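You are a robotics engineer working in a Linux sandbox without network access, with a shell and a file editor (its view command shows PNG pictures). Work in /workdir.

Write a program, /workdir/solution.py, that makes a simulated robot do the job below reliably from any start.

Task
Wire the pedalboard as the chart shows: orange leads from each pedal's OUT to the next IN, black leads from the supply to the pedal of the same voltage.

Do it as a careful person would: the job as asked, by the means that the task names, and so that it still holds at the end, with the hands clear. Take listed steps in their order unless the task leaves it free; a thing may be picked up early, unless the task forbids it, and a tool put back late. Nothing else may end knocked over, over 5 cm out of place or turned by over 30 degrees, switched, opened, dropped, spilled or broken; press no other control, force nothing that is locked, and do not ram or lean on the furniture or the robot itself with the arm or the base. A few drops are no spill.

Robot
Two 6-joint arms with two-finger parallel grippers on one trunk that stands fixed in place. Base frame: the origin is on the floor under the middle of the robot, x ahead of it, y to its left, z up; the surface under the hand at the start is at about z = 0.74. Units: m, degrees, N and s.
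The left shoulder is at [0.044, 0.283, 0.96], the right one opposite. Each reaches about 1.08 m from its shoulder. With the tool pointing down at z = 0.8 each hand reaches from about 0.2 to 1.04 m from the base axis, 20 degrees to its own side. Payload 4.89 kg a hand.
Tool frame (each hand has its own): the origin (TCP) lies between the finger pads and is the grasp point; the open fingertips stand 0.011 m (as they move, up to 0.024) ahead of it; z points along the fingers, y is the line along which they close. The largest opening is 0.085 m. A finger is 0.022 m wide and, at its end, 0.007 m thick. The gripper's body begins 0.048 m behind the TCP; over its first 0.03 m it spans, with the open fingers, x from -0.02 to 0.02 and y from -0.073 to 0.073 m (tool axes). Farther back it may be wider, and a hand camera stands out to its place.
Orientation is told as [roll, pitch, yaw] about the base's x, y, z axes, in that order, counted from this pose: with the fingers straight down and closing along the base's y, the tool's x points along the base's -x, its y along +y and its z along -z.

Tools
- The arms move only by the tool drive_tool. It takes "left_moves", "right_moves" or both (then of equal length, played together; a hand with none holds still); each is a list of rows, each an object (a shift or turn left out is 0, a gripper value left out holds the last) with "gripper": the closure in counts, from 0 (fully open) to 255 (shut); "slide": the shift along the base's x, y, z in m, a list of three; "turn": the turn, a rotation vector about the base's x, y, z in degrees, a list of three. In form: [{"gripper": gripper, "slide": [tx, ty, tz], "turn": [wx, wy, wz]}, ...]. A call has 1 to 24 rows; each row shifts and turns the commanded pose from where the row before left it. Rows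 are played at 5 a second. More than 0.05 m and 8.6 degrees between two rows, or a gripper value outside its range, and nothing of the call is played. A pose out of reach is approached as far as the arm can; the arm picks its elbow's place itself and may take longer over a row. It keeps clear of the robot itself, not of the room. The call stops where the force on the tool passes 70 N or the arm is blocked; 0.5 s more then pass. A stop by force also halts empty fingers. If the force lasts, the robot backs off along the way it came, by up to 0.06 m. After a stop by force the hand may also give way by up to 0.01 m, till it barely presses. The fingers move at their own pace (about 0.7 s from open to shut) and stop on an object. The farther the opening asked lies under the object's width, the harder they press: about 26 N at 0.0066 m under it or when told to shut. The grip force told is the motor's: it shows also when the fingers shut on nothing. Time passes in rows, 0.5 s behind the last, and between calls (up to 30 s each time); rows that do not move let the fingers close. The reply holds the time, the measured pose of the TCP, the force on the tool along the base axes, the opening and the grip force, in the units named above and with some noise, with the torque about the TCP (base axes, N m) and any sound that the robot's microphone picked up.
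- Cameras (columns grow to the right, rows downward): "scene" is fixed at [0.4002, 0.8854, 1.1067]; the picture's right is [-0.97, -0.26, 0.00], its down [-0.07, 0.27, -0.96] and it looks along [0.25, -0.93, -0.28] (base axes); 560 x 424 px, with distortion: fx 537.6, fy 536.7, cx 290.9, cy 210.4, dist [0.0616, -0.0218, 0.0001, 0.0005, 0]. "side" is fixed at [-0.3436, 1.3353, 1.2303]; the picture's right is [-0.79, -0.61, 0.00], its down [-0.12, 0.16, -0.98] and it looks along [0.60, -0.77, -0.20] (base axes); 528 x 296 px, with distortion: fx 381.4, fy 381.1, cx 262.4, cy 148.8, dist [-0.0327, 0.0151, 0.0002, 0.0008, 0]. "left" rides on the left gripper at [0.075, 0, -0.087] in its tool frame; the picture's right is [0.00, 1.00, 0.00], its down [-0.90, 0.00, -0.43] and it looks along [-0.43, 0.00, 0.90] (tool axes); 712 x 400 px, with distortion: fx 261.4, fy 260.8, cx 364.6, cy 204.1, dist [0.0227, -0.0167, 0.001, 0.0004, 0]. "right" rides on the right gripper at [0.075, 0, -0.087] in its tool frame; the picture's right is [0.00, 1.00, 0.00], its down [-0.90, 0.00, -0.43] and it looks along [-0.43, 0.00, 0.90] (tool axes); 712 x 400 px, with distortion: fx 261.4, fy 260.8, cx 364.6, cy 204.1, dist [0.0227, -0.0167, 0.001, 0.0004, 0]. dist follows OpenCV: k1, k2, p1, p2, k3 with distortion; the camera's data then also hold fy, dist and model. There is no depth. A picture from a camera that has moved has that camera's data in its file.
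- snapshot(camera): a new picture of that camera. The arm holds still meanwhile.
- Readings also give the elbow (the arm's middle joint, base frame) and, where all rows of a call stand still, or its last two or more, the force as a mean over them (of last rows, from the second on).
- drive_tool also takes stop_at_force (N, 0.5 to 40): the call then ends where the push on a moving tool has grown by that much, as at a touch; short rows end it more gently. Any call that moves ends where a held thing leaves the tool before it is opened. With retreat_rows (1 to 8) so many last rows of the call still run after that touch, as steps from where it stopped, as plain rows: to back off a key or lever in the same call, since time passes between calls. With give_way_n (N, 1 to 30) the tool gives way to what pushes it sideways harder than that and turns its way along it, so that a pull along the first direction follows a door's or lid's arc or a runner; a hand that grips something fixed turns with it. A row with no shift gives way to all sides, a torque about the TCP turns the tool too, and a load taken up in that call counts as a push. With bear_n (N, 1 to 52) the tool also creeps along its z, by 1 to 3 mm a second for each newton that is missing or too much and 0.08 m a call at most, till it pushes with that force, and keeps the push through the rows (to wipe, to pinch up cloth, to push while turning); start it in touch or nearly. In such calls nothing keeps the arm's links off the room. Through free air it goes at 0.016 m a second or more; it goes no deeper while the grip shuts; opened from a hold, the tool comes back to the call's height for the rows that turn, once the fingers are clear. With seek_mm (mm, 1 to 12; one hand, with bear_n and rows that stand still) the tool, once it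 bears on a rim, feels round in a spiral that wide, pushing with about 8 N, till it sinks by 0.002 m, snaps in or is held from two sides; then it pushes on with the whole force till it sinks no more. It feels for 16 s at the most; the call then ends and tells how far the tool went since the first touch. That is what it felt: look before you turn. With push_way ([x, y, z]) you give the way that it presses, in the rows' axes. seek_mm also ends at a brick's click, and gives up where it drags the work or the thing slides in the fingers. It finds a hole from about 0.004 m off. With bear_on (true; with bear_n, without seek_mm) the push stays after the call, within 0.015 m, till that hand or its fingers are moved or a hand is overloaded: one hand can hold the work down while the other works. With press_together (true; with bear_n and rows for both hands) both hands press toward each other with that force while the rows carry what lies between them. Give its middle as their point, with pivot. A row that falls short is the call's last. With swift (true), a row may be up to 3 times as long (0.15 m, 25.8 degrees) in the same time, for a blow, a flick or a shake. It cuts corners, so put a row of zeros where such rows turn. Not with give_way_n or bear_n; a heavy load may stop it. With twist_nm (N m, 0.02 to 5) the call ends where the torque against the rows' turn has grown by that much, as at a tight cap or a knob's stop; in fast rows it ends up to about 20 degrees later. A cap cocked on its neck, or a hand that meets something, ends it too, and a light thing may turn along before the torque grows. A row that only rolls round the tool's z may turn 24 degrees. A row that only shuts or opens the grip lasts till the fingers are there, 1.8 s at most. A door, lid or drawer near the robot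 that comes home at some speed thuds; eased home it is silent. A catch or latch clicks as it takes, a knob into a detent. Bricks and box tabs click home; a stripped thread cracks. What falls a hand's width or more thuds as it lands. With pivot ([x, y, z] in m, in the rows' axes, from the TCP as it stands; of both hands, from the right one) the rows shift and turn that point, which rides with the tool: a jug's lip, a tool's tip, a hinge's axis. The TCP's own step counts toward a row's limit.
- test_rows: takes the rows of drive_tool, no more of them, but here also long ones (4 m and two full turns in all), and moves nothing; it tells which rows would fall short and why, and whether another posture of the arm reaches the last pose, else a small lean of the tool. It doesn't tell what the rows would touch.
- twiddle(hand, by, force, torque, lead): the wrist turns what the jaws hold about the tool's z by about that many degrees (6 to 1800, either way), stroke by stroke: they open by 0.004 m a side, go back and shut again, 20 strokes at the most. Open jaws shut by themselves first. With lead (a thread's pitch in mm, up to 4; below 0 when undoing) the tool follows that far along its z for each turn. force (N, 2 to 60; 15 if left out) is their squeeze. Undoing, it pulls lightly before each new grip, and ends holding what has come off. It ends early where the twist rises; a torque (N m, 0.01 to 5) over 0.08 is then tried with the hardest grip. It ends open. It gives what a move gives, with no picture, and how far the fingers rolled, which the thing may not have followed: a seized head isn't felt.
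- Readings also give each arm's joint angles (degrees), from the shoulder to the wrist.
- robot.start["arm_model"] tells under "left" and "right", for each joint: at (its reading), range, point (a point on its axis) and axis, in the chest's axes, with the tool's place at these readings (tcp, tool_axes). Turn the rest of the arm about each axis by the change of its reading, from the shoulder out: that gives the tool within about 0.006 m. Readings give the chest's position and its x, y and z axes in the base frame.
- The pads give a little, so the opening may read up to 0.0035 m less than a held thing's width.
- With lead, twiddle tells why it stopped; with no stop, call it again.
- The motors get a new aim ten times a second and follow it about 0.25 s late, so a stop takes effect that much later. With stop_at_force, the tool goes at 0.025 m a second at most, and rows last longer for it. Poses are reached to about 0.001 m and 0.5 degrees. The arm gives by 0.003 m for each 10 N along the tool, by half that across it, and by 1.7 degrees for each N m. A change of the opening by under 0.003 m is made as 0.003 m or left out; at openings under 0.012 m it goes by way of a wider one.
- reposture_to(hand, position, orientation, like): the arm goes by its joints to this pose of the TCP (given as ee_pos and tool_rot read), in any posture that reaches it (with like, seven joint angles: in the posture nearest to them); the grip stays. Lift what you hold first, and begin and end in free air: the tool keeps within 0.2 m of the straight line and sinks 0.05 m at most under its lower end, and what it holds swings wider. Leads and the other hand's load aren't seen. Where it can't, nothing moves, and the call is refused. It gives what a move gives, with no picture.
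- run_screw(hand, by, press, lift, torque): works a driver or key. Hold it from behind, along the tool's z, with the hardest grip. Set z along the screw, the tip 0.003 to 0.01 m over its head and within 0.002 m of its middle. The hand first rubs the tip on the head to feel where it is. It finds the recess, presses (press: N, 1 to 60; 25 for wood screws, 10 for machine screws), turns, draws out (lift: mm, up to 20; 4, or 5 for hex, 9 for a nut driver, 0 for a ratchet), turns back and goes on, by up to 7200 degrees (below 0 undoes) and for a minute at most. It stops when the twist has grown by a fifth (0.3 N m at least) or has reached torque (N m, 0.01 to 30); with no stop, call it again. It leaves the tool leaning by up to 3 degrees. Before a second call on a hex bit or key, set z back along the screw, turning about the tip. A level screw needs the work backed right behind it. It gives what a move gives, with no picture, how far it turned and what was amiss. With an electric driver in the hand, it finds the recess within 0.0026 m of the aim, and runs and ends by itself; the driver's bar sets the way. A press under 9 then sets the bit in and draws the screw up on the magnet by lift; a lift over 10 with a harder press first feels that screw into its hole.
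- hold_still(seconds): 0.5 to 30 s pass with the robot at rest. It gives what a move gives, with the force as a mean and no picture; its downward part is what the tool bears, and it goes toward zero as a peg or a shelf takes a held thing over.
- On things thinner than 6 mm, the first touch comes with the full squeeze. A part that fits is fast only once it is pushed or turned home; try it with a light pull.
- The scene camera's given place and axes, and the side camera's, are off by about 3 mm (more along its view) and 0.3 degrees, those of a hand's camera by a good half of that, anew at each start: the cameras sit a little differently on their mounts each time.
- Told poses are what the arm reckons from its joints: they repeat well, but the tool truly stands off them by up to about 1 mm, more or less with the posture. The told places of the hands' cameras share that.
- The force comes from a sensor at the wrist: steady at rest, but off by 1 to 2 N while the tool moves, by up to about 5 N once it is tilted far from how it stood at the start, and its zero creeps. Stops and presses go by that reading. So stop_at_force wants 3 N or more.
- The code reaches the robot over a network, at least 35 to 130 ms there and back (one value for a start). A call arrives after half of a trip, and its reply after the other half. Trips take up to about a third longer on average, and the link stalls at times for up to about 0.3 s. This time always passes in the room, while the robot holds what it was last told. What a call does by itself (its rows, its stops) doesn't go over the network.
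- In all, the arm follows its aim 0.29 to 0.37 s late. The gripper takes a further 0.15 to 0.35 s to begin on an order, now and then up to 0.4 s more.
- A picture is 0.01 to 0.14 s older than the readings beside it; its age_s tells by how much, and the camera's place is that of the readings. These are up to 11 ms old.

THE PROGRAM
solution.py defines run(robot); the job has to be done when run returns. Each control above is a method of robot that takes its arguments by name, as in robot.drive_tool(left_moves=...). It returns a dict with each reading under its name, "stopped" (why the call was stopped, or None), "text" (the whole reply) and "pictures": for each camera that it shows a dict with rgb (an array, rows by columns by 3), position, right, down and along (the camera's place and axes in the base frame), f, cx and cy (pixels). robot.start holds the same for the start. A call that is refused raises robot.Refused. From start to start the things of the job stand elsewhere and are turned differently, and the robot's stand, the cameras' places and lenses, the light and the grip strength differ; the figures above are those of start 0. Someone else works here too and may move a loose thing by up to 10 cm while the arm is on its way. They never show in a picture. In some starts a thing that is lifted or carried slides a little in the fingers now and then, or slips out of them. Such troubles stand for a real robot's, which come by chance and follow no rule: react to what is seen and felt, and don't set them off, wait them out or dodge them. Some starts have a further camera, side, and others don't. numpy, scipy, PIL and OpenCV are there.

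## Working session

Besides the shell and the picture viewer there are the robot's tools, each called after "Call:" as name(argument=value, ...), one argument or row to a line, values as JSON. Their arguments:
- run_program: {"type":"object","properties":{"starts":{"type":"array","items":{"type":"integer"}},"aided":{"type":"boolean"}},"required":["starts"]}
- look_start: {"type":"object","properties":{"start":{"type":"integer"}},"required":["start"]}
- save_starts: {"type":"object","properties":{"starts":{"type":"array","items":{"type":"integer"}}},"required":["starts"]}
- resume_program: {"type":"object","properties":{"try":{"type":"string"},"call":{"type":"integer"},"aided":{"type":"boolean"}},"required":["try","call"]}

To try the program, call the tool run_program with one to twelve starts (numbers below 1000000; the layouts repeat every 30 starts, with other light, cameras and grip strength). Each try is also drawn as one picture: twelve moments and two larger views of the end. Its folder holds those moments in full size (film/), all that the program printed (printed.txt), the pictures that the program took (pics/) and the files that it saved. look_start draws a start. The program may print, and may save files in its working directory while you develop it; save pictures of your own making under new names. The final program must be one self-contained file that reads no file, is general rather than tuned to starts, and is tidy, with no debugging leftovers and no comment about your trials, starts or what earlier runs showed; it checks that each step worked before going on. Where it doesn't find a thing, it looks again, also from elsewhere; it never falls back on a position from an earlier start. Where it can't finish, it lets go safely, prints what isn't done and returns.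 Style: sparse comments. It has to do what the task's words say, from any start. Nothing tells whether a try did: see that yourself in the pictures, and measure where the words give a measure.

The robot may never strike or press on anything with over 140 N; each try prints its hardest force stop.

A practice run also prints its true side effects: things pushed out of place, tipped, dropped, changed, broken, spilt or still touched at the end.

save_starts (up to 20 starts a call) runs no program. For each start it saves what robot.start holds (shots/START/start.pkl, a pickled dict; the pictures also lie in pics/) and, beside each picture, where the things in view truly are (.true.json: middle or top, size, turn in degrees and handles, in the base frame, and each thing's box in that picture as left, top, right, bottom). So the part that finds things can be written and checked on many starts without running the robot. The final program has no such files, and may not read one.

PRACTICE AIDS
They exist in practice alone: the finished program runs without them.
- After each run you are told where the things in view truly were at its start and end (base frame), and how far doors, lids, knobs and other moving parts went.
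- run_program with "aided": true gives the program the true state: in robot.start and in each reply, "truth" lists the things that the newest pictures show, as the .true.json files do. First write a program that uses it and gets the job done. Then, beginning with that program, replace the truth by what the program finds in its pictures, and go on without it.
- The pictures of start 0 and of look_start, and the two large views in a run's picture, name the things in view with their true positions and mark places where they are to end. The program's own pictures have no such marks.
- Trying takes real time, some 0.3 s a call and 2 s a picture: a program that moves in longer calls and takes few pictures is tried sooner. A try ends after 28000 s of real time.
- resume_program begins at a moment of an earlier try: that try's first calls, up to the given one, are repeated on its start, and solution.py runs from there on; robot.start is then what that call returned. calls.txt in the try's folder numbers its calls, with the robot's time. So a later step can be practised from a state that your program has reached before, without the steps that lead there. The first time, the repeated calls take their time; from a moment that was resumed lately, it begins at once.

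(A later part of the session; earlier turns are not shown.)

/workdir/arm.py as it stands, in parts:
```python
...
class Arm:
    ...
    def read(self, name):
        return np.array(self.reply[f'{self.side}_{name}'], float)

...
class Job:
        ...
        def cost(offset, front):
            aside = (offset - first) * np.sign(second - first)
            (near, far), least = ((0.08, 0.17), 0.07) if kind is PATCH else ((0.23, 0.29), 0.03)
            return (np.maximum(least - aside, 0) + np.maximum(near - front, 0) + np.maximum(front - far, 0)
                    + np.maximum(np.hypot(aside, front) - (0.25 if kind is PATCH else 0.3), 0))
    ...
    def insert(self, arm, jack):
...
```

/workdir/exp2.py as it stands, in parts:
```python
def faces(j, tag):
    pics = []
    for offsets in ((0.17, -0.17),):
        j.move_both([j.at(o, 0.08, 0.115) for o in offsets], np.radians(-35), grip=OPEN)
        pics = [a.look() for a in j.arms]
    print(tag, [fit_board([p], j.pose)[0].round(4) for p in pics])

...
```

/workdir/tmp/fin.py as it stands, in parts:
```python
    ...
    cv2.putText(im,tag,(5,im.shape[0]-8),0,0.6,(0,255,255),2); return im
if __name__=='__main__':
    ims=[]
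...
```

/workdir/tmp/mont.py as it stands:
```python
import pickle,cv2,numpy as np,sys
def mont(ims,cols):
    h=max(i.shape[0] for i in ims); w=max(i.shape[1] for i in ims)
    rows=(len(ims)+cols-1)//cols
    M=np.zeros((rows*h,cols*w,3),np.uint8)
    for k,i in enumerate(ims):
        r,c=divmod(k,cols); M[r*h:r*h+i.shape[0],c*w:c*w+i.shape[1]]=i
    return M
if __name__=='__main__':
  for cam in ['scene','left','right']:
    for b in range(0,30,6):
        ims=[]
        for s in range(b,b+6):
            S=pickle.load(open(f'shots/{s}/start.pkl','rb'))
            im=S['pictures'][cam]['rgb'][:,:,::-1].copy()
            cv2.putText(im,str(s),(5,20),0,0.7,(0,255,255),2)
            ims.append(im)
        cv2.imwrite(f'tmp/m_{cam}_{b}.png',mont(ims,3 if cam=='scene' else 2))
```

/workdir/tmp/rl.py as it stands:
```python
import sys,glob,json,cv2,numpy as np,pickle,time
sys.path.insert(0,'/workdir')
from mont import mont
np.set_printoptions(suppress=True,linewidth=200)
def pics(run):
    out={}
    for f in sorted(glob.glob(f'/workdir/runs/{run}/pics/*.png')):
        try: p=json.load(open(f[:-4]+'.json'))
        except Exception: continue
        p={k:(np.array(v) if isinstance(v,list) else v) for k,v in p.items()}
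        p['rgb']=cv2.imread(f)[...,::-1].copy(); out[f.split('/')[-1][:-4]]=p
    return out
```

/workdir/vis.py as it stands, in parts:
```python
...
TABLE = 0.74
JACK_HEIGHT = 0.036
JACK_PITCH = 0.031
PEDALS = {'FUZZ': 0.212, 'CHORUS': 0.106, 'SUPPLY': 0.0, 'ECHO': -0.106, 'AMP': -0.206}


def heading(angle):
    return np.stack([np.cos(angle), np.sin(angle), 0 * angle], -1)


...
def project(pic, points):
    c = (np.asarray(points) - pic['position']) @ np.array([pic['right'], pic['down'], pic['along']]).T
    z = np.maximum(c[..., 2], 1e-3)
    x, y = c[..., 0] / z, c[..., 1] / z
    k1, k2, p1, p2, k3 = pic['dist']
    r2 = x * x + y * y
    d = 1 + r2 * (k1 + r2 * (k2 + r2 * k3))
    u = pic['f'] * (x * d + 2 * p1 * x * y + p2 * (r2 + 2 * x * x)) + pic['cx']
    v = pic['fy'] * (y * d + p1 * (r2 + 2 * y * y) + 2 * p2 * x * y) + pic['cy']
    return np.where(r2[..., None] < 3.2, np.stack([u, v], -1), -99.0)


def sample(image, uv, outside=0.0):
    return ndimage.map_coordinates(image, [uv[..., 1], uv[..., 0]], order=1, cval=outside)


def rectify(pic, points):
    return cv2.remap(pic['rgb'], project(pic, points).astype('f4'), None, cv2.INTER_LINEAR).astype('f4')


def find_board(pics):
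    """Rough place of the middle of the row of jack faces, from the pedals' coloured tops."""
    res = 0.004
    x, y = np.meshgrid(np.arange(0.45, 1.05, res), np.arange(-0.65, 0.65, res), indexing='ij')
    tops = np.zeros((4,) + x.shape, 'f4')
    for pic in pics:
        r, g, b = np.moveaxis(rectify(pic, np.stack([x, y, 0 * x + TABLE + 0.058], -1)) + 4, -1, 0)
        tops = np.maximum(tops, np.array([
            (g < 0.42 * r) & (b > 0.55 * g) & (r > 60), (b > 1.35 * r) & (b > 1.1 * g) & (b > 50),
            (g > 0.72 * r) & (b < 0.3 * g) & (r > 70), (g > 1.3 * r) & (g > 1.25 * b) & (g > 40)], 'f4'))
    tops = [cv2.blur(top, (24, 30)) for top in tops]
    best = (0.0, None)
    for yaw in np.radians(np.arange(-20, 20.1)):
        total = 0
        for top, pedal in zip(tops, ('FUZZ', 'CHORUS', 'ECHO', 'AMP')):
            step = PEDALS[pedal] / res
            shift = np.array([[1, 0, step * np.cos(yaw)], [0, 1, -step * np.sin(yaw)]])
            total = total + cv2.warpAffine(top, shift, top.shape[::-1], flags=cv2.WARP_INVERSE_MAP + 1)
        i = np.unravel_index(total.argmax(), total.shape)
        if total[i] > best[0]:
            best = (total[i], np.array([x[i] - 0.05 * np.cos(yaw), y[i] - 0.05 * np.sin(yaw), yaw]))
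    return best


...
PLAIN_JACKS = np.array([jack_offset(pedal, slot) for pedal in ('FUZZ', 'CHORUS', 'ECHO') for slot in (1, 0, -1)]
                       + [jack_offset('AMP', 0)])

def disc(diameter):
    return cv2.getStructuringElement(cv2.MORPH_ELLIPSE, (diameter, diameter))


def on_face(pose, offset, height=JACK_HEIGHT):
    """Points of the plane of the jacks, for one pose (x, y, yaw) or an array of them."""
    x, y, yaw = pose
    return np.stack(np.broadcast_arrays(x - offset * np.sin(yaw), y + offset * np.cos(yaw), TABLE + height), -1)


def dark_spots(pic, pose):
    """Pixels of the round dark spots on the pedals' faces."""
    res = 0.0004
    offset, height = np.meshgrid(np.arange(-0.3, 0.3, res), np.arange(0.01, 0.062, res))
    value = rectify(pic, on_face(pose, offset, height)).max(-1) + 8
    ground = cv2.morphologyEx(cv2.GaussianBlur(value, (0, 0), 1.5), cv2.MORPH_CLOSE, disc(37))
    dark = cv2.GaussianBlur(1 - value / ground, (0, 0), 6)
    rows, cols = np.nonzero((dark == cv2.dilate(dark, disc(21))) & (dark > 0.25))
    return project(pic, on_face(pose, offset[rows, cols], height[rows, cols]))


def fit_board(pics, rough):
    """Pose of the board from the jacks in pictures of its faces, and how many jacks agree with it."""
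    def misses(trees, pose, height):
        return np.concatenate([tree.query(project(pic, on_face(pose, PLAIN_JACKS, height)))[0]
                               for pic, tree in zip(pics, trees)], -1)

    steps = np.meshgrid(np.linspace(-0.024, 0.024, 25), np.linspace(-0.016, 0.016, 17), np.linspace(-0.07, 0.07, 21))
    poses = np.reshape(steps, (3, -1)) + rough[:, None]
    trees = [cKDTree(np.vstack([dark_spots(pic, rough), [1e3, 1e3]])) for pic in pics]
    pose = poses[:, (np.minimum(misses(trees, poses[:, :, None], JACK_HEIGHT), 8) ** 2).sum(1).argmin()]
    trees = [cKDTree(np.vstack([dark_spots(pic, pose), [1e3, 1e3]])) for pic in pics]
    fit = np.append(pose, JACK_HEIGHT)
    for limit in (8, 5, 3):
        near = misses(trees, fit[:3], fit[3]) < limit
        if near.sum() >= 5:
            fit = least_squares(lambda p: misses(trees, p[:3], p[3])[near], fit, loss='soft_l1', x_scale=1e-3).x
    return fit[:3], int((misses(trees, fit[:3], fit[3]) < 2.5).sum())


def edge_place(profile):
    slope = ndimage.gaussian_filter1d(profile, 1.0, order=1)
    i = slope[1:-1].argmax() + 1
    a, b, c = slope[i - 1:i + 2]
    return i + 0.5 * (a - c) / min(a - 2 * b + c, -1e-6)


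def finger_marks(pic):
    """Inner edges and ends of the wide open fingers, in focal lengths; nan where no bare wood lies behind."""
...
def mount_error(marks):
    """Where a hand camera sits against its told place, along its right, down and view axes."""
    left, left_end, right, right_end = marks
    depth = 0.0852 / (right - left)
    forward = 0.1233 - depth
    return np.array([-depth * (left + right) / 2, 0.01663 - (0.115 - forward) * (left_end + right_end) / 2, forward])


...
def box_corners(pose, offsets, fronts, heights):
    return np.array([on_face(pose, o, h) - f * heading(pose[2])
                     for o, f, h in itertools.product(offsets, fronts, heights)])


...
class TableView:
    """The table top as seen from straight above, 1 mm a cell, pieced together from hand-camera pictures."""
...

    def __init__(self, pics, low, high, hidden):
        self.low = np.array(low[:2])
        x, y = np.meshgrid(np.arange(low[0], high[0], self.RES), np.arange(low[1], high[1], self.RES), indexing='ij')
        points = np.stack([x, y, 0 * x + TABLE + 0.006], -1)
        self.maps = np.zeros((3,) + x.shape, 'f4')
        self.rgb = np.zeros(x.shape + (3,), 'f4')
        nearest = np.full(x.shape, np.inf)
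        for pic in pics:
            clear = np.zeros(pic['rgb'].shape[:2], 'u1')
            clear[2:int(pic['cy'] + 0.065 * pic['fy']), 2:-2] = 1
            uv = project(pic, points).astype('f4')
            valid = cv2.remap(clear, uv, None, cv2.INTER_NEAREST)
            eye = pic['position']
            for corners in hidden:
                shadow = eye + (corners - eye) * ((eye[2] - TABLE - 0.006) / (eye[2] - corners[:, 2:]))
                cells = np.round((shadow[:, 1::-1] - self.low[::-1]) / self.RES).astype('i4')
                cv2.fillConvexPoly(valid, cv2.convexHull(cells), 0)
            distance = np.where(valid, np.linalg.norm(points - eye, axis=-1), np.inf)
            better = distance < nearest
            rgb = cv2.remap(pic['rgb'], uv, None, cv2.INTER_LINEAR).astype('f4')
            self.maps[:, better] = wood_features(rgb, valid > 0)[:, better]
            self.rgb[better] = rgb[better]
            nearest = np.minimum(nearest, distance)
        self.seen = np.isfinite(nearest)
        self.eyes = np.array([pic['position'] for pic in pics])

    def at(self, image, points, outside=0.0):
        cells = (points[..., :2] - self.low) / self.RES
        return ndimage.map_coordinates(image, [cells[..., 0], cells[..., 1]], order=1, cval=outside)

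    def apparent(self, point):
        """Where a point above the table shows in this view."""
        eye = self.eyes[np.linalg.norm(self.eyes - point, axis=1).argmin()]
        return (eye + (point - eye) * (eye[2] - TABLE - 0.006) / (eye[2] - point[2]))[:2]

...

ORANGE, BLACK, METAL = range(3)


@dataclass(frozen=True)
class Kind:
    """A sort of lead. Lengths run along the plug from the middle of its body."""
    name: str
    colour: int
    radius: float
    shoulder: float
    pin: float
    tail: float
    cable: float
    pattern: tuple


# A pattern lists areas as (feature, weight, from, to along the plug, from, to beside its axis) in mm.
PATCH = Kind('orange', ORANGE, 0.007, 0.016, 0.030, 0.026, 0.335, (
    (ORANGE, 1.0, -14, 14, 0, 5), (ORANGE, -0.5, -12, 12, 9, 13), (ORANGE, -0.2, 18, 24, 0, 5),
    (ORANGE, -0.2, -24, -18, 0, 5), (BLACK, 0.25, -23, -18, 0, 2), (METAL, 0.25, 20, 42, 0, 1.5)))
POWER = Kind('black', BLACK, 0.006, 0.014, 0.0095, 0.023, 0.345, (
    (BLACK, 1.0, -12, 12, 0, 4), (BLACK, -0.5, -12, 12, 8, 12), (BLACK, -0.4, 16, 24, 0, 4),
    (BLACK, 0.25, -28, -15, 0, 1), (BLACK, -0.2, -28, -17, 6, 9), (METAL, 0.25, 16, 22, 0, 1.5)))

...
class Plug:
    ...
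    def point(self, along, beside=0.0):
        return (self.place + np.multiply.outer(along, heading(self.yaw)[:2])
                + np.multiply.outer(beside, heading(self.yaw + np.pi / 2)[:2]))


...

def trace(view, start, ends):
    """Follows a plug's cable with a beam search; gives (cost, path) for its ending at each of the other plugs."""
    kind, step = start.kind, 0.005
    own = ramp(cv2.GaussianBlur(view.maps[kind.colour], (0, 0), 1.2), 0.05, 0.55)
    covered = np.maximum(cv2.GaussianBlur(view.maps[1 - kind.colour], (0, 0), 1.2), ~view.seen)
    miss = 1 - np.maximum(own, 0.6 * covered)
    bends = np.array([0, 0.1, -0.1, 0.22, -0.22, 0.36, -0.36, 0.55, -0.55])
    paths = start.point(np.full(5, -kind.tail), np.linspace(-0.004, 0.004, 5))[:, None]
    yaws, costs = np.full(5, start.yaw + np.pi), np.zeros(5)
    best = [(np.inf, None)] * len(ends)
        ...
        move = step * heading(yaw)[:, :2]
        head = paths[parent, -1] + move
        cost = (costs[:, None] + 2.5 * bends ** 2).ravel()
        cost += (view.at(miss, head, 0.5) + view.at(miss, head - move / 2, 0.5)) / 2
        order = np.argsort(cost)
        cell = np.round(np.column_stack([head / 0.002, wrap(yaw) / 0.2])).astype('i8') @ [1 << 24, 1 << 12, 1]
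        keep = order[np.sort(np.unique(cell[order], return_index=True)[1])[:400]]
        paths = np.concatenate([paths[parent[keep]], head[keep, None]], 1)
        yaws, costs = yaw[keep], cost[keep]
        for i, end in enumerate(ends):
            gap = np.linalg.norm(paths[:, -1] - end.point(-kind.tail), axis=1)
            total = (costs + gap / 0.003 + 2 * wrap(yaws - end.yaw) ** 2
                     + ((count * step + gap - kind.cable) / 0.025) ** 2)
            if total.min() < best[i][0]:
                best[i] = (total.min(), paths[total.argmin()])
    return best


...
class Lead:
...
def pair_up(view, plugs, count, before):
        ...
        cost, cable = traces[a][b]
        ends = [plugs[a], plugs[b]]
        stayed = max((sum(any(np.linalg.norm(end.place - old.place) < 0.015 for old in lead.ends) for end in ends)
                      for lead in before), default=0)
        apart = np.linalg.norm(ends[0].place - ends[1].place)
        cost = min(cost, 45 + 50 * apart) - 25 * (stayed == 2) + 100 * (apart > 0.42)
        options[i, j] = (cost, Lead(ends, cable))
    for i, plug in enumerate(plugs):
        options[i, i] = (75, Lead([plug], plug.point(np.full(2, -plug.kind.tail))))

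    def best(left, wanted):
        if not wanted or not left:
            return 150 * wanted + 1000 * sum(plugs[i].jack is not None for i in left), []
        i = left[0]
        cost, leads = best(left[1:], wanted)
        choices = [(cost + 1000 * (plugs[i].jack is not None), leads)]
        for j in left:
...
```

View /workdir/tmp/a.png

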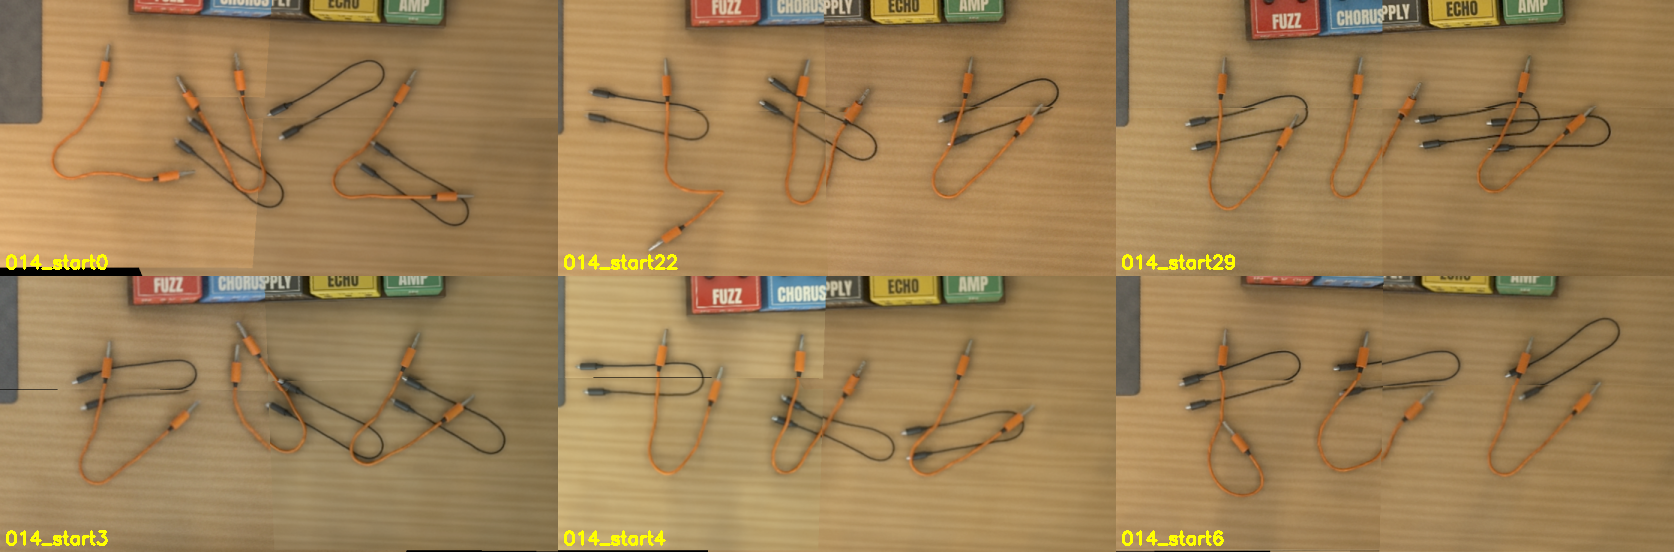

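View /workdir/tmp/b.png

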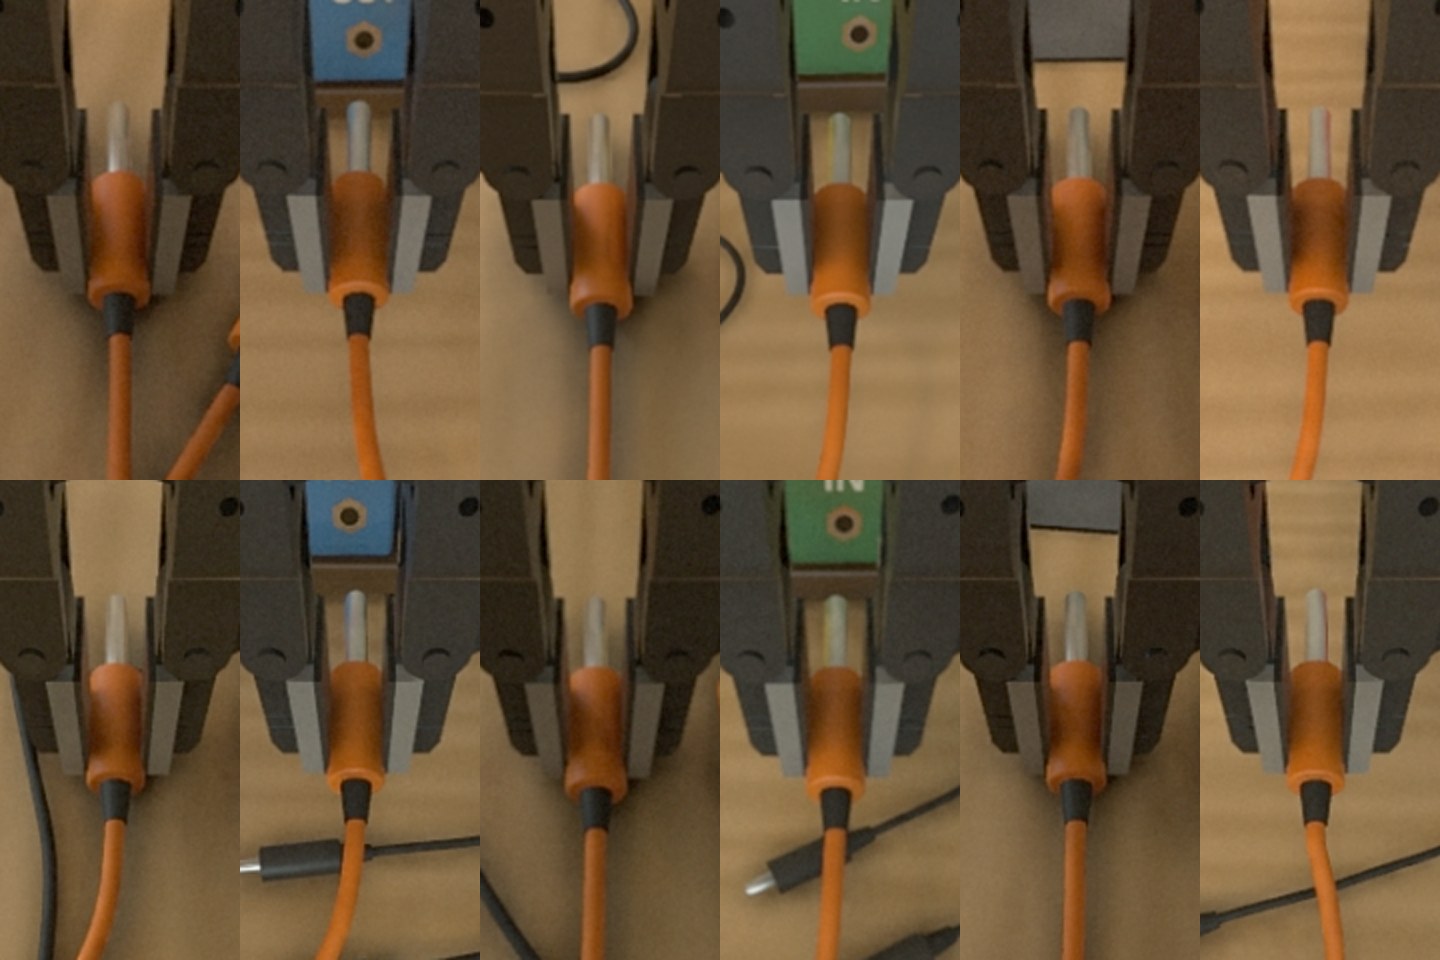

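```bash
cd /workdir && cat > tmp/ih.py <<'EOF'
import sys,glob
sys.path.insert(0,'/workdir/tmp')
from rl import *
from vis import *
def mounts(P):
    out={}
    for side in ('left','right'):
        seen=[];out[side]=np.zeros(3)
        for k in P:
            if side in k and not k.startswith('000') and abs(P[k]['position'][2]-(0.9+0.087))<0.004:
                m=np.array(finger_marks(P[k])); al=[o for o in seen if np.abs(o-m).max()<0.002]; seen.append(m)
                if al: out[side]=mount_error((al[0]+m)/2); break
    return out
def load(run):
    P=pics(run); M=mounts(P)
    for k,p in P.items():
        side=k.split('_')[1]
        if side in M:
            ax=np.array([p['right'],p['down'],p['along']])
            a=np.radians(25.5)
            fwd=np.cos(a)*p['down']+np.sin(a)*p['along']; dn=np.cos(a)*p['along']-np.sin(a)*p['down']
            p['tcp']=p['position']+0.075*fwd+0.087*dn; p['fwd']=fwd; p['dn']=dn
            p['position']=p['position']+M[side]@ax
    return P
if __name__=='__main__':
  for d in sorted(glob.glob('/workdir/runs/014*')):
    P=load(d.split('/')[-1])
    for k,p in P.items():
        if 'tcp' in p and (p['position'][2]<0.91 or p['position'][2]>1.125) and not k.startswith('000'):
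            a,b=np.meshgrid(np.arange(-0.04,0.06,0.0004),np.linspace(-0.001,0.001,5))
            pts=p['tcp']+0.0173*p['dn']+a[...,None]*p['fwd']+b[...,None]*p['right']
            r,g,bl=(rectify(p,pts).mean(0)+4).T
            A=a[0]
            o=(r-bl)/(r+bl)
            def edge(sig,lo,hi):
                m=(A>lo)&(A<hi); return (A[m][0]+0.0004*edge_place(ndimage.gaussian_filter1d(sig,1)[m]))*1e3
            w=r-bl
            print(d[-7:],k,'%.4f'%(p['tcp'][2]-0.74),'tail %.1f back %.1f sh %.1f tip %.1f'%(edge(-w,-0.034,-0.018),edge(w,-0.02,-0.006),edge(-o,0.012,0.032),edge(o,0.038,0.056)), np.degrees(np.arcsin(p['fwd'][2])).round(1))
EOF
python3 tmp/ih.py
```

```text
_start0 025_left 0.0251 tail -24.5 back -13.7 sh 22.0 tip 47.3 -0.2
_start0 041_left 0.0760 tail -24.6 back -13.8 sh 21.9 tip 47.8 -0.4
_start0 055_right 0.0251 tail -26.8 back -15.9 sh 19.3 tip 44.3 0.2
_start0 062_right 0.3003 tail -26.9 back -15.9 sh 19.3 tip 44.1 -0.0
_start0 073_right 0.0767 tail -26.9 back -16.1 sh 19.2 tip 44.8 -0.2
_start0 086_left 0.0261 tail -26.2 back -15.4 sh 19.9 tip 44.8 -0.1
_start0 096_left 0.4002 tail -26.3 back -15.5 sh 19.9 tip 49.4 -0.2
_start0 107_left 0.0761 tail -26.3 back -15.5 sh 19.7 tip 45.2 -0.4
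start22 026_left 0.0256 tail -26.9 back -15.9 sh 19.3 tip 44.2 0.2
start22 041_left 0.0762 tail -26.9 back -16.0 sh 19.2 tip 47.5 0.2
start22 055_right 0.0258 tail -25.8 back -15.0 sh 20.0 tip 45.0 -0.0
start22 062_right 0.2993 tail -25.8 back -15.1 sh 20.1 tip 45.4 0.3
start22 073_right 0.0764 tail -25.9 back -15.1 sh 20.0 tip 45.7 -0.3
start22 086_left 0.0252 tail -27.2 back -16.2 sh 19.3 tip 44.5 0.3
start22 096_left 0.4004 tail -27.5 back -16.5 sh 19.3 tip 44.3 0.2
start22 106_left 0.0761 tail -27.6 back -16.5 sh 19.3 tip 45.5 0.3
start29 023_left 0.0255 tail -28.1 back -17.1 sh 18.2 tip 43.6 0.1
start29 039_left 0.0764 tail -28.1 back -17.2 sh 18.2 tip 44.3 0.3
start29 053_right 0.0256 tail -25.9 back -14.8 sh 21.2 tip 46.6 -0.4
start29 060_right 0.3007 tail -25.9 back -14.8 sh 21.1 tip 46.1 -0.4
start29 071_right 0.0767 tail -26.0 back -14.8 sh 21.2 tip 47.0 0.0
start29 084_left 0.0258 tail -27.3 back -16.3 sh 18.8 tip 42.9 0.2
start29 094_left 0.4002 tail -28.4 back -17.3 sh 18.5 tip 44.4 -0.2
start29 105_left 0.0759 tail -28.3 back -17.4 sh 18.5 tip 45.6 0.1
_start3 023_left 0.0287 tail -27.4 back -16.8 sh 17.4 tip 42.3 -0.1
_start3 039_left 0.0764 tail -27.3 back -17.1 sh 17.3 tip 43.6 -0.3
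_start3 053_right 0.0259 tail -25.2 back -14.2 sh 21.2 tip 46.2 -0.2
_start3 060_right 0.3001 tail -25.2 back -14.3 sh 21.0 tip 46.6 -0.3
_start3 071_right 0.0762 tail -25.3 back -14.4 sh 21.0 tip 47.3 -0.0
_start3 084_left 0.0283 tail -27.9 back -17.5 sh 16.5 tip 41.0 -0.2
_start3 094_left 0.4001 tail -27.9 back -17.5 sh 16.5 tip 45.2 0.2
_start3 105_left 0.0761 tail -27.9 back -17.6 sh 16.4 tip 41.5 -0.1
_start4 028_left 0.0264 tail -28.2 back -17.5 sh 17.5 tip 42.5 0.2
_start4 043_left 0.0763 tail -28.2 back -17.7 sh 17.5 tip 43.3 0.1
_start4 057_right 0.0256 tail -26.0 back -15.2 sh 19.8 tip 45.1 -0.3
_start4 064_right 0.3000 tail -26.0 back -15.2 sh 19.8 tip 45.1 0.2
_start4 075_right 0.0767 tail -26.0 back -15.3 sh 19.9 tip 46.1 -0.0
_start4 088_left 0.0261 tail -27.7 back -16.9 sh 18.1 tip 43.4 0.0
_start4 098_left 0.4002 tail -28.0 back -17.2 sh 18.1 tip 43.4 0.0
_start4 109_left 0.0767 tail -28.0 back -17.3 sh 18.1 tip 44.2 -0.2
_start6 023_left 0.0281 tail -25.9 back -15.2 sh 19.5 tip 44.4 -0.1
_start6 039_left 0.0767 tail -25.8 back -15.1 sh 20.1 tip 46.5 -0.0
_start6 053_right 0.0257 tail -27.1 back -16.4 sh 18.8 tip 44.1 0.3
_start6 060_right 0.3000 tail -27.1 back -16.3 sh 18.8 tip 44.1 0.1
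_start6 071_right 0.0763 tail -27.1 back -16.4 sh 18.8 tip 54.5 0.1
_start6 084_left 0.0256 tail -26.1 back -15.2 sh 20.4 tip 45.7 -0.5
_start6 094_left 0.4063 tail -26.5 back -15.5 sh 20.3 tip 48.2 -0.2
_start6 105_left 0.0760 tail -26.4 back -15.5 sh 20.3 tip 46.7 0.1
```

```bash
cd /workdir && cat > tmp/ih2.py <<'EOF'
from ih import *
rows=[]
for d in sorted(glob.glob('/workdir/runs/014*')):
    P=load(d.split('/')[-1])
    for k,p in P.items():
        if 'tcp' in p and p['tcp'][2]<0.775 and not k.startswith('000'):
            a,b=np.meshgrid(np.arange(-0.04,0.06,0.0004),np.linspace(-0.001,0.001,5))
            f=np.array([*p['fwd'][:2],0]);f/=np.linalg.norm(f)
            o0=np.array([*p['tcp'][:2],0.747])
            pts=o0+a[...,None]*f+b[...,None]*p['right']
            r,g,bl=(rectify(p,pts).mean(0)+4).T
            A=a[0];o=(r-bl)/(r+bl);w=r-bl
            def edge(sig,lo,hi):
                m=(A>lo)&(A<hi); return (A[m][0]+0.0004*edge_place(ndimage.gaussian_filter1d(sig,1)[m]))*1e3
            e=np.array([edge(-w,-0.034,-0.018),edge(w,-0.02,-0.006),edge(-o,0.012,0.032),edge(o,0.038,0.056)])
            eye=np.array([(p['position']-o0)@f,p['position'][2]-0.747])*1e3
            ups=np.array([2.5,3.5,6.7,2.3])
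            al=eye[0]+(e-eye[0])*(eye[1]-ups)/eye[1]
            rows.append(al); print(d[-7:],k,al.round(1),(al[1:]-al[0]).round(2))
R=np.array(rows);print(R.mean(0),(R-R[:,:1]).mean(0),(R-R[:,:1]).std(0))
EOF
cd tmp; python3 ih2.py
```

```text
_start0 025_left [-25.3 -15.3  16.4  45.4] [10.04 41.72 70.67]
_start0 055_right [-27.6 -17.4  14.1  42.9] [10.18 41.68 70.5 ]
_start0 086_left [-26.6 -16.4  15.3  44. ] [10.18 41.92 70.59]
start22 026_left [-27.5 -17.2  14.3  43.2] [10.3  41.8  70.71]
start22 055_right [-26.3 -16.2  15.4  44. ] [10.14 41.67 70.32]
start22 086_left [-28.  -17.7  14.   43.1] [10.27 41.96 71.11]
start29 023_left [-28.7 -18.4  13.3  42.5] [10.32 42.06 71.26]
start29 053_right [-26.6 -16.1  15.8  44.9] [10.41 42.37 71.44]
start29 084_left [-27.8 -17.4  14.1  42.2] [10.37 41.94 70.01]
_start3 023_left [-26.6 -16.3  15.3  44.4] [10.23 41.9  71.  ]
_start3 053_right [-25.7 -15.4  16.4  45.1] [10.29 42.1  70.72]
_start3 084_left [-27.2 -17.3  14.1  42.6] [ 9.98 41.34 69.86]
_start4 028_left [-28.3 -18.2  13.5  42.6] [10.11 41.84 70.96]
_start4 057_right [-26.5 -16.4  14.9  43.6] [10.08 41.46 70.15]
_start4 088_left [-28.  -17.8  13.8  42.8] [10.19 41.75 70.81]
_start6 023_left [-25.2 -15.1  16.8  45.9] [10.2  42.06 71.17]
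_start6 053_right [-27.6 -17.5  14.2  43.4] [10.07 41.74 70.95]
_start6 084_left [-26.7 -16.5  15.2  44. ] [10.22 41.94 70.72]
[-27.00804887 -16.80937614  14.83895795  43.71156796] [ 0.         10.19867273 41.84700682 70.71961683] [0.         0.11399219 0.23227483 0.41914017]
```

```bash
cd /workdir && cp vis.py tmp/vis_v1.py && cp arm.py tmp/arm_v1.py && python3 - <<'EOF'
s=open('vis.py').read()
s=s.replace('''def sample(image, uv, outside=0.0):
    return ndimage.map_coordinates(image, [uv[..., 1], uv[..., 0]], order=1, cval=outside)


''','')
s=s.replace('''def disc(diameter):''','''def disc(diameter):''')
s=s.replace('''def on_face(pose, offset, height=JACK_HEIGHT):
    """Points of the plane of the jacks, for one pose (x, y, yaw) or an array of them."""
    x, y, yaw = pose
    return np.stack(np.broadcast_arrays(x - offset * np.sin(yaw), y + offset * np.cos(yaw), TABLE + height), -1)


def dark_spots(pic, pose):
    """Pixels of the round dark spots on the pedals' faces."""
    res = 0.0004
    offset, height = np.meshgrid(np.arange(-0.3, 0.3, res), np.arange(0.01, 0.062, res))
    value = rectify(pic, on_face(pose, offset, height)).max(-1) + 8
    ground = cv2.morphologyEx(cv2.GaussianBlur(value, (0, 0), 1.5), cv2.MORPH_CLOSE, disc(37))
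    dark = cv2.GaussianBlur(1 - value / ground, (0, 0), 6)
    rows, cols = np.nonzero((dark == cv2.dilate(dark, disc(21))) & (dark > 0.25))
    return project(pic, on_face(pose, offset[rows, cols], height[rows, cols]))
''','''def at_board(pose, offset, front=0.0, height=JACK_HEIGHT):
    """Points told by their offset along the board and distance before its jacks; pose is (x, y, yaw)."""
    x, y, yaw = pose
    cos, sin = np.cos(yaw), np.sin(yaw)
    return np.stack(np.broadcast_arrays(x - offset * sin - front * cos, y + offset * cos - front * sin, TABLE + height), -1)


def dark_spots(pic, pose, middle=0.0, span=0.3):
    """Offsets and heights of the round dark spots on the pedals' faces."""
    res = 0.0004
    offset, height = np.meshgrid(middle + np.arange(-span, span, res), np.arange(0.01, 0.062, res))
    value = rectify(pic, at_board(pose, offset, 0, height)).max(-1) + 8
    ground = cv2.morphologyEx(cv2.GaussianBlur(value, (0, 0), 1.5), cv2.MORPH_CLOSE, disc(37))
    dark = cv2.GaussianBlur(1 - value / ground, (0, 0), 6)
    spots = (dark == cv2.dilate(dark, disc(21))) & (dark > 0.25)
    return offset[spots], height[spots]
''')
s=s.replace('''    def misses(trees, pose, height):
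        return np.concatenate([tree.query(project(pic, on_face(pose, PLAIN_JACKS, height)))[0]
                               for pic, tree in zip(pics, trees)], -1)
''','''    def spots(pic, pose):
        offset, height = dark_spots(pic, pose)
        return cKDTree(np.vstack([project(pic, at_board(pose, offset, 0, height)), [1e3, 1e3]]))

    def misses(trees, pose, height):
        return np.concatenate([tree.query(project(pic, at_board(pose, PLAIN_JACKS, 0, height)))[0]
                               for pic, tree in zip(pics, trees)], -1)
''')
s=s.replace("trees = [cKDTree(np.vstack([dark_spots(pic, rough), [1e3, 1e3]])) for pic in pics]","trees = [spots(pic, rough) for pic in pics]")
s=s.replace("trees = [cKDTree(np.vstack([dark_spots(pic, pose), [1e3, 1e3]])) for pic in pics]","trees = [spots(pic, pose) for pic in pics]")
s=s.replace('''def edge_place(profile):''','''def board_print(pics, pose):
    """The pattern on the pedals' tops, 1 mm a cell, the left half from the first picture, the right from the second."""
    halves = []
    for pic, start in zip(pics[::-1], (-0.245, 0.005)):
        offset, front = np.meshgrid(start + np.arange(250) / 1000, np.arange(-85, 0) / 1000)
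        shade = np.log(rectify(pic, at_board(pose, offset, front, PEDAL_HEIGHT)).mean(-1) + 20)
        halves.append(cv2.GaussianBlur(shade, (0, 0), 1.5) - cv2.GaussianBlur(shade, (0, 0), 8))
    return np.hstack(halves)


def track_board(pattern, pics, pose):
    """The pose near this one at which the board's tops show the pattern, and how alike they then are."""
    steps = np.diag([0.001, 0.001, 0.004])
    for _ in range(8):
        seen = board_print(pics, pose)
        slopes = np.array([(board_print(pics, pose + step) - board_print(pics, pose - step)).ravel() / 2 for step in steps])
        change = np.linalg.lstsq(slopes.T, (pattern - seen).ravel(), rcond=None)[0]
        pose = pose + change @ steps
        if np.abs(change).max() < 0.1:
            break
    return pose, np.corrcoef(pattern.ravel(), seen.ravel())[0, 1]


def edge_place(profile):''')
s=s.replace("JACK_PITCH = 0.031\n","JACK_PITCH = 0.031\nPEDAL_HEIGHT = 0.058\n").replace("TABLE + 0.058","TABLE + PEDAL_HEIGHT")
s=s.replace('''    return np.array([on_face(pose, o, h) - f * heading(pose[2])
                     for o, f, h in itertools.product(offsets, fronts, heights)])''','''    return at_board(pose, *np.transpose(list(itertools.product(offsets, fronts, heights))))''')
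open('vis.py','w').write(s)
EOF
cat > tmp/tr.py <<'EOF'
import re,time
from ih import *
for run in ['011_start3','011_start29','011_start0']:
    P=load(run)
    txt=open(f'/workdir/runs/{run}/printed.txt').read().splitlines()
    nums=[list(map(float,re.findall(r'-?\d+\.\d*(?:e-?\d+)?',l))) for l in txt[:2]]
    pose=np.mean([n[3:6] for n in nums],0)
    high=[k for k in P if 'tcp' in P[k] and not k.startswith('000') and abs(P[k]['tcp'][2]-1.03)<0.01]
    sv=[[P[k] for k in high[i:i+4]] for i in range(0,len(high),4)]
    pat=board_print(sv[0][:2],pose)
    cv2.imwrite('b.png',np.clip(128+pat*200,0,255))
    r0=find_board(sv[0][:2])
    print(run,r0[0],(r0[1]-pose).round(3))
    t=time.time()
    for i,s in enumerate(sv):
        p,c=track_board(pat,s[:2],pose)
        print(i,((p-pose)*[1e3,1e3,250]).round(1),round(c,2),end=' | ')
    print(time.time()-t)
    for d in ([.004,0,0],[.008,0,0],[0,.006,0],[0,.012,0],[0.004,0.004,.03]):
        p,c=track_board(pat,sv[1][:2],pose+d);print(d,((p-pose)*[1e3,1e3,250]).round(1),round(c,2))
    r=find_board(sv[-1][:2]); print('last',r[0],(r[1]-r0[1]).round(3))
    p,c=track_board(pat,sv[-1][:2],pose+r[1]-r0[1]);print(((p-pose)*[1e3,1e3,250]).round(1),round(c,2))
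EOF
cd tmp && python3 tr.py
```

```text
011_start3 2.8942735 [0.004 0.003 0.001]
0 [0. 0. 0.] 1.0 | 1 [ 0.2  0.1 -0.4] 1.0 | 2 [ 0.2  0.  -0.3] 0.99 | 3 [ 0.1  0.2 -0.2] 0.99 | 4 [ 0.  -0.1 -0.2] 0.99 | 5 [ 0.1 -0.3 -0.2] 0.99 | 6 [ 0.1 -0.1 -0.4] 0.99 | 7 [ 0.1 -0.1  0.1] 0.99 | 8 [ 0.2  0.1 -0.1] 0.99 | 9 [ 0.1 -0.2 -0.2] 0.99 | 10 [ 0.2 -0.2 -0. ] 0.99 | 11 [ 0.2 -0.1 -0.3] 0.99 | 12 [ 0.2 -0.  -0.1] 0.99 | 13 [ 0.2 -0.  -0.1] 0.99 | 14 [ 0.2 -0.1  0.1] 1.0 | 15 [ 0.1  0.1 -0.1] 0.99 | 16 [ 0.2 -0.3 -0.4] 0.99 | 17 [ 0.  -0.2 -0.1] 0.99 | 18 [ 0.3 -0.1 -0.3] 0.99 | 19 [ 0.1  0.  -0.3] 0.99 | 20 [0.2 0.1 0. ] 0.99 | 21 [ 0.1 -0.   0.1] 0.99 | 22 [ 0.4  0.  -0.3] 0.99 | 23 [ 0.2 -0.  -0.4] 0.99 | 24 [ 0.4 -0.1 -0.3] 0.99 | 1.0772931575775146
[0.004, 0, 0] [ 0.2  0.1 -0.4] 1.0
[0.008, 0, 0] [ 0.2  0.1 -0.4] 1.0
[0, 0.006, 0] [ 0.2  0.1 -0.4] 1.0
[0, 0.012, 0] [-0.3 14.5 -0. ] -0.13
[0.004, 0.004, 0.03] [ 0.2  0.1 -0.4] 1.0
last 2.8826418 [0. 0. 0.]
[ 0.4 -0.1 -0.3] 0.99
011_start29 3.0483725 [0.005 0.004 0.003]
0 [0. 0. 0.] 1.0 | 1 [-0.1 -0.3 -0. ] 0.99 | 2 [-0.1 -0.3 -0. ] 0.99 | 3 [ 0.  -0.5  0.2] 0.99 | 4 [ 0.1 -0.3  0.1] 0.99 | 5 [ 0.1 -0.2  0.1] 0.99 | 6 [-0.1 -0.2  0.1] 0.99 | 7 [-0.1 -0.1  0.3] 0.99 | 8 [-0.1 -0.2  0.1] 0.99 | 9 [ 0.  -0.2 -0.1] 0.99 | 10 [-0.4 -0.3  0.3] 0.99 | 11 [ 0.4 -0.2  0.5] 0.99 | 12 [ 0.5 -0.3  0.3] 0.99 | 13 [ 0.3 -0.5  0.4] 0.99 | 14 [ 0.4 -0.5  0.5] 0.99 | 15 [3.7 4.2 1.1] 0.15 | 16 [3.9 4.2 0.2] 0.13 | 17 [3.5 3.9 1.4] 0.14 | 18 [3.2 4.1 1. ] 0.14 | 19 [3.9 4.3 0.6] 0.14 | 20 [3.7 4.2 0.9] 0.15 | 21 [3.6 4.4 0.6] 0.14 | 22 [3.7 4.3 1.3] 0.15 | 23 [3.9 4.3 0.9] 0.14 | 24 [3.8 4.3 1.1] 0.14 | 2.0514023303985596
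[0.004, 0, 0] [-0.1 -0.3 -0. ] 0.99
[0.008, 0, 0] [-0.1 -0.3 -0. ] 0.99
[0, 0.006, 0] [-0.1 -0.3 -0. ] 0.99
[0, 0.012, 0] [-0.4 13.6  0.1] -0.14
[0.004, 0.004, 0.03] [-0.1 -0.3 -0. ] 0.99
last 2.7157118 [-0.051 -0.01   0.209]
[-54.6 -12.1  57.9] 0.95
011_start0 3.0076826 [0.004 0.    0.007]
0 [0. 0. 0.] 1.0 | 1 [0.1 0.3 0.1] 0.99 | 2 [0.1 0.3 0.3] 0.99 | 3 [ 1.4 -0.2  1.4] 0.99 | 4 [1.2 0.  1.5] 0.99 | 5 [ 1.3 -0.1  1.5] 0.99 | 6 [1.6 0.1 1.3] 0.99 | 7 [ 1.4 -0.   1.4] 0.99 | 8 [ 1.4 -0.1  1.3] 0.99 | 9 [ 1.3 -0.1  1.7] 0.99 | 10 [ 1.5 -0.1  1.2] 0.99 | 11 [ 1.3 -0.   1.5] 0.99 | 12 [ 1.  -0.2  1.3] 0.99 | 13 [ 1.3 -0.2  1.3] 0.98 | 14 [ 1.2 -0.1  1.4] 0.99 | 15 [ 1.3 -0.1  1.4] 0.99 | 0.8330457210540771
[0.004, 0, 0] [0.1 0.3 0.1] 0.99
[0.008, 0, 0] [0.1 0.3 0.1] 0.99
[0, 0.006, 0] [0.1 0.3 0.1] 0.99
[0, 0.012, 0] [ 0.5 14.6  0.6] -0.14
[0.004, 0.004, 0.03] [0.1 0.3 0.1] 0.99
last 2.949957 [0. 0. 0.]
[ 1.3 -0.1  1.4] 0.99[ WARN:0@1.666] global loadsave.cpp:1063 imwrite_ Unsupported depth image for selected encoder is fallbacked to CV_8U.
```

```bash
cd /workdir && python3 - <<'EOF'
s=open('vis.py').read()
s=s.replace('''    def __init__(self, pics, low, high, hidden):
        self.low = np.array(low[:2])''','''    def __init__(self, pics, low, high, hidden=(), height=0.006):
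        self.low, self.level = np.array(low[:2]), TABLE + height''')
s=s.replace("points = np.stack([x, y, 0 * x + TABLE + 0.006], -1)","points = np.stack([x, y, 0 * x + self.level], -1)")
s=s.replace("((eye[2] - TABLE - 0.006) / (eye[2] - corners[:, 2:]))","((eye[2] - self.level) / (eye[2] - corners[:, 2:]))")
s=s.replace("(eye[2] - TABLE - 0.006) / (eye[2] - point[2]))[:2]","(eye[2] - self.level) / (eye[2] - point[2]))[:2]")
s=s.replace('''    cable: float
    pattern: tuple
''','''    cable: float
    pattern: tuple
    edges: tuple
''')
s=s.replace('''# A pattern lists areas as (feature, weight, from, to along the plug, from, to beside its axis) in mm.
''','''# A pattern lists areas as (feature, weight, from, to along the plug, from, to beside its axis) in mm.
# Edges are those that show on a plug in the fingers, as (signal, sign, along, above, beside) in mm; the tip is last.
''')
s=s.replace('''(BLACK, 0.25, -23, -18, 0, 2), (METAL, 0.25, 20, 42, 0, 1.5)))''','''(BLACK, 0.25, -23, -18, 0, 2), (METAL, 0.25, 20, 42, 0, 1.5)), (
    (WARMTH, -1, -26, 2.5, 0), (WARMTH, 1, -15.8, 3.5, 0), (TINT, -1, 15.85, 6.7, 0), (TINT, 1, 45.4, 2.3, 0)))''')
s=s.replace('''(BLACK, -0.2, -28, -17, 6, 9), (METAL, 0.25, 16, 22, 0, 1.5)))''','''(BLACK, -0.2, -28, -17, 6, 9), (METAL, 0.25, 16, 22, 0, 1.5)), (
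    (LIGHT, -1, -14, -4, 4.5), (LIGHT, 1, 14, 5.7, 0), (TINT, 1, 23, 2, 0)))''')
s=s.replace("ORANGE, BLACK, METAL = range(3)\n","ORANGE, BLACK, METAL = range(3)\nWARMTH, TINT, LIGHT = range(3)\n")
s=s.replace('''def trace(view, start, ends):
    """Follows a plug's cable with a beam search; gives (cost, path) for its ending at each of the other plugs."""''','''def read_grip(pic, tcp, forward, down, kind, drop):
    """How a plug sits in the fingers: its middle's distance before and under the TCP, and its nose's tilt upward."""
    res = 0.0004
    along = np.arange(-0.055, 0.075, res)
    profiles = []
    for signal, sign, _, _, beside in kind.edges:
        lanes = np.outer([-1, 1], beside + np.array([-0.5, 0, 0.5, 1])).reshape(-1, 1, 1) / 1000
        r, _, b = (rectify(pic, tcp + drop * down + along[:, None] * forward + lanes * pic['right']).mean(0) + 4).T
        profile = ndimage.gaussian_filter1d(sign * (r - b, (r - b) / (r + b), r + b)[signal], 1)
        profiles.append(profile / np.ptp(profile))
    eye = (pic['position'] - tcp) @ np.transpose([forward, down])
    ahead, above = np.array(kind.edges)[:, 2:4].T / 1000

    def shown(slide, depth, tilt):
        x = slide + ahead * np.cos(tilt) - above * np.sin(tilt)
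        z = depth - ahead * np.sin(tilt) - above * np.cos(tilt)
        return eye[0] + (x - eye[0]) * (drop - eye[1]) / (z - eye[1])

    slide, tilt = np.reshape(np.meshgrid(np.linspace(-0.012, 0.012, 49), np.linspace(-0.3, 0.3, 31)), (2, -1, 1))
    cells = np.round((shown(slide, drop, tilt) - along[0]) / res).astype(int)
    fit = sum(ndimage.gaussian_filter1d(profile, 3, order=1)[i] for profile, i in zip(profiles, cells.T))
    edges = np.array([along[i - 7] + res * edge_place(profile[i - 7:i + 8])
                      for profile, i in zip(profiles, cells[fit.argmax()])])
    rise, tilt = np.reshape(np.meshgrid(np.linspace(-0.008, 0.012, 101), np.linspace(-0.3, 0.3, 121)), (2, -1, 1))
    base = shown(0, drop - rise, tilt)
    gain = shown(1, drop - rise, tilt) - base
    slide = ((edges - base) / gain)[:, :-1].mean(1, keepdims=True)
    miss = base + slide * gain - edges
    doubts = np.column_stack([miss[:, -1] / 0.0006, rise / 0.0008, tilt / 0.02])
    best = (((miss[:, :-1] / 0.0002) ** 2).sum(1) + 2 * np.log1p(doubts ** 2).sum(1)).argmin()
    return slide[best, 0], drop - rise[best, 0], tilt[best, 0]


def find_cable(view, kind, place, yaw):
    """Place and heading of the stretch of cable near this one, or None."""
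    aside, turn = np.reshape(np.meshgrid(np.linspace(-0.012, 0.012, 25), np.linspace(-0.5, 0.5, 21)), (2, -1))
    places = place + aside[:, None] * heading(yaw + np.pi / 2)[:2]
    lines = places[:, None] + np.linspace(-0.014, 0.014, 9)[:, None] * heading(yaw + turn)[:, None, :2]
    cover = view.at(cv2.GaussianBlur(view.maps[kind.colour], (0, 0), 1.2), lines).mean(1)
    best = (cover - 15 * abs(aside)).argmax()
    return (places[best], yaw + turn[best]) if cover[best] > 0.3 else None


def trace(view, start, ends):
    """Follows a plug's cable by beam search; gives (cost, path) for its ending at each of the ends, then its first part."""''')
s=s.replace('''        yaws, costs = yaw[keep], cost[keep]
        for i, end''','''        yaws, costs = yaw[keep], cost[keep]
        if count * step < 0.7 * kind.cable:
            first_part = paths[0]
        for i, end''')
s=s.replace('''                best[i] = (total.min(), paths[total.argmin()])
    return best
''','''                best[i] = (total.min(), paths[total.argmin()])
    return best + [first_part]
''')
s=s.replace("options[i, i] = (75, Lead([plug], plug.point(np.full(2, -plug.kind.tail))))","options[i, i] = (75, Lead([plug], traces[i][-1]))")
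open('vis.py','w').write(s)
EOF
cat > tmp/g.py <<'EOF'
import re,time
from ih import *
for d in sorted(glob.glob('/workdir/runs/014*')):
    P=load(d.split('/')[-1]);out=[]
    for k,p in P.items():
        if 'tcp' in p and p['tcp'][2]<0.83 and not k.startswith('000'):
            if p['tcp'][2]<0.775: drop=p['tcp'][2]-0.747; continue
            s,dp,t=read_grip(p,p['tcp'],p['fwd'],p['dn'],PATCH,drop)
            out.append(f'{s*1e3:.1f} {(drop-dp)*1e3:.1f} {np.degrees(t):.1f}')
    print(d[-7:],out)
for run in ['011_start3','011_start7']:
    P=load(run)
    txt=open(f'/workdir/runs/{run}/printed.txt').read().splitlines()
    nums=[list(map(float,re.findall(r'-?\d+\.\d*(?:e-?\d+)?',l))) for l in txt[:2]]
    pose=np.mean([n[3:6] for n in nums],0)
    high=[k for k in P if 'tcp' in P[k] and not k.startswith('000') and abs(P[k]['tcp'][2]-1.03)<0.01]
    sv=[[P[k] for k in high[i:i+4]] for i in range(0,len(high),4)]
    J=[(PATCH,j) for j in (-.206,-.137,-.075,.075,.137,.181)]+[(POWER,j) for j in (-.106,0,-.031,.106,.031,.212)]
    for i,s in list(enumerate(sv))[::2][:13 if '3' in run[-1] else 6]:
        v=TableView(s[:2],pose[:2]-[0.16,0.3],pose[:2]+[0.03,0.3],height=JACK_HEIGHT+0.002)
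        o,f=np.meshgrid(np.linspace(-.003,.003,5),np.linspace(0.013,0.026,7))
        print(i,[round(float(v.at(v.maps[k.colour],at_board(pose,j+o,f)).mean()),2) for k,j in J])
EOF
cd tmp && python3 g.py
```

```text
Traceback (most recent call last):
  File "/workdir/tmp/g.py", line 8, in <module>
    s,dp,t=read_grip(p,p['tcp'],p['fwd'],p['dn'],PATCH,drop)
           ~~~~~~~~~^^^^^^^^^^^^^^^^^^^^^^^^^^^^^^^^^^^^^^^^
  File "/workdir/vis.py", line 351, in read_grip
    fit = sum(ndimage.gaussian_filter1d(profile, 3, order=1)[i] for profile, i in zip(profiles, cells.T))
  File "/workdir/vis.py", line 351, in <genexpr>
    fit = sum(ndimage.gaussian_filter1d(profile, 3, order=1)[i] for profile, i in zip(profiles, cells.T))
              ~~~~~~~~~~~~~~~~~~~~~~~~~~~~~~~~~~~~~~~~~~~~~~^^^
IndexError: index 325 is out of bounds for axis 0 with size 325
```

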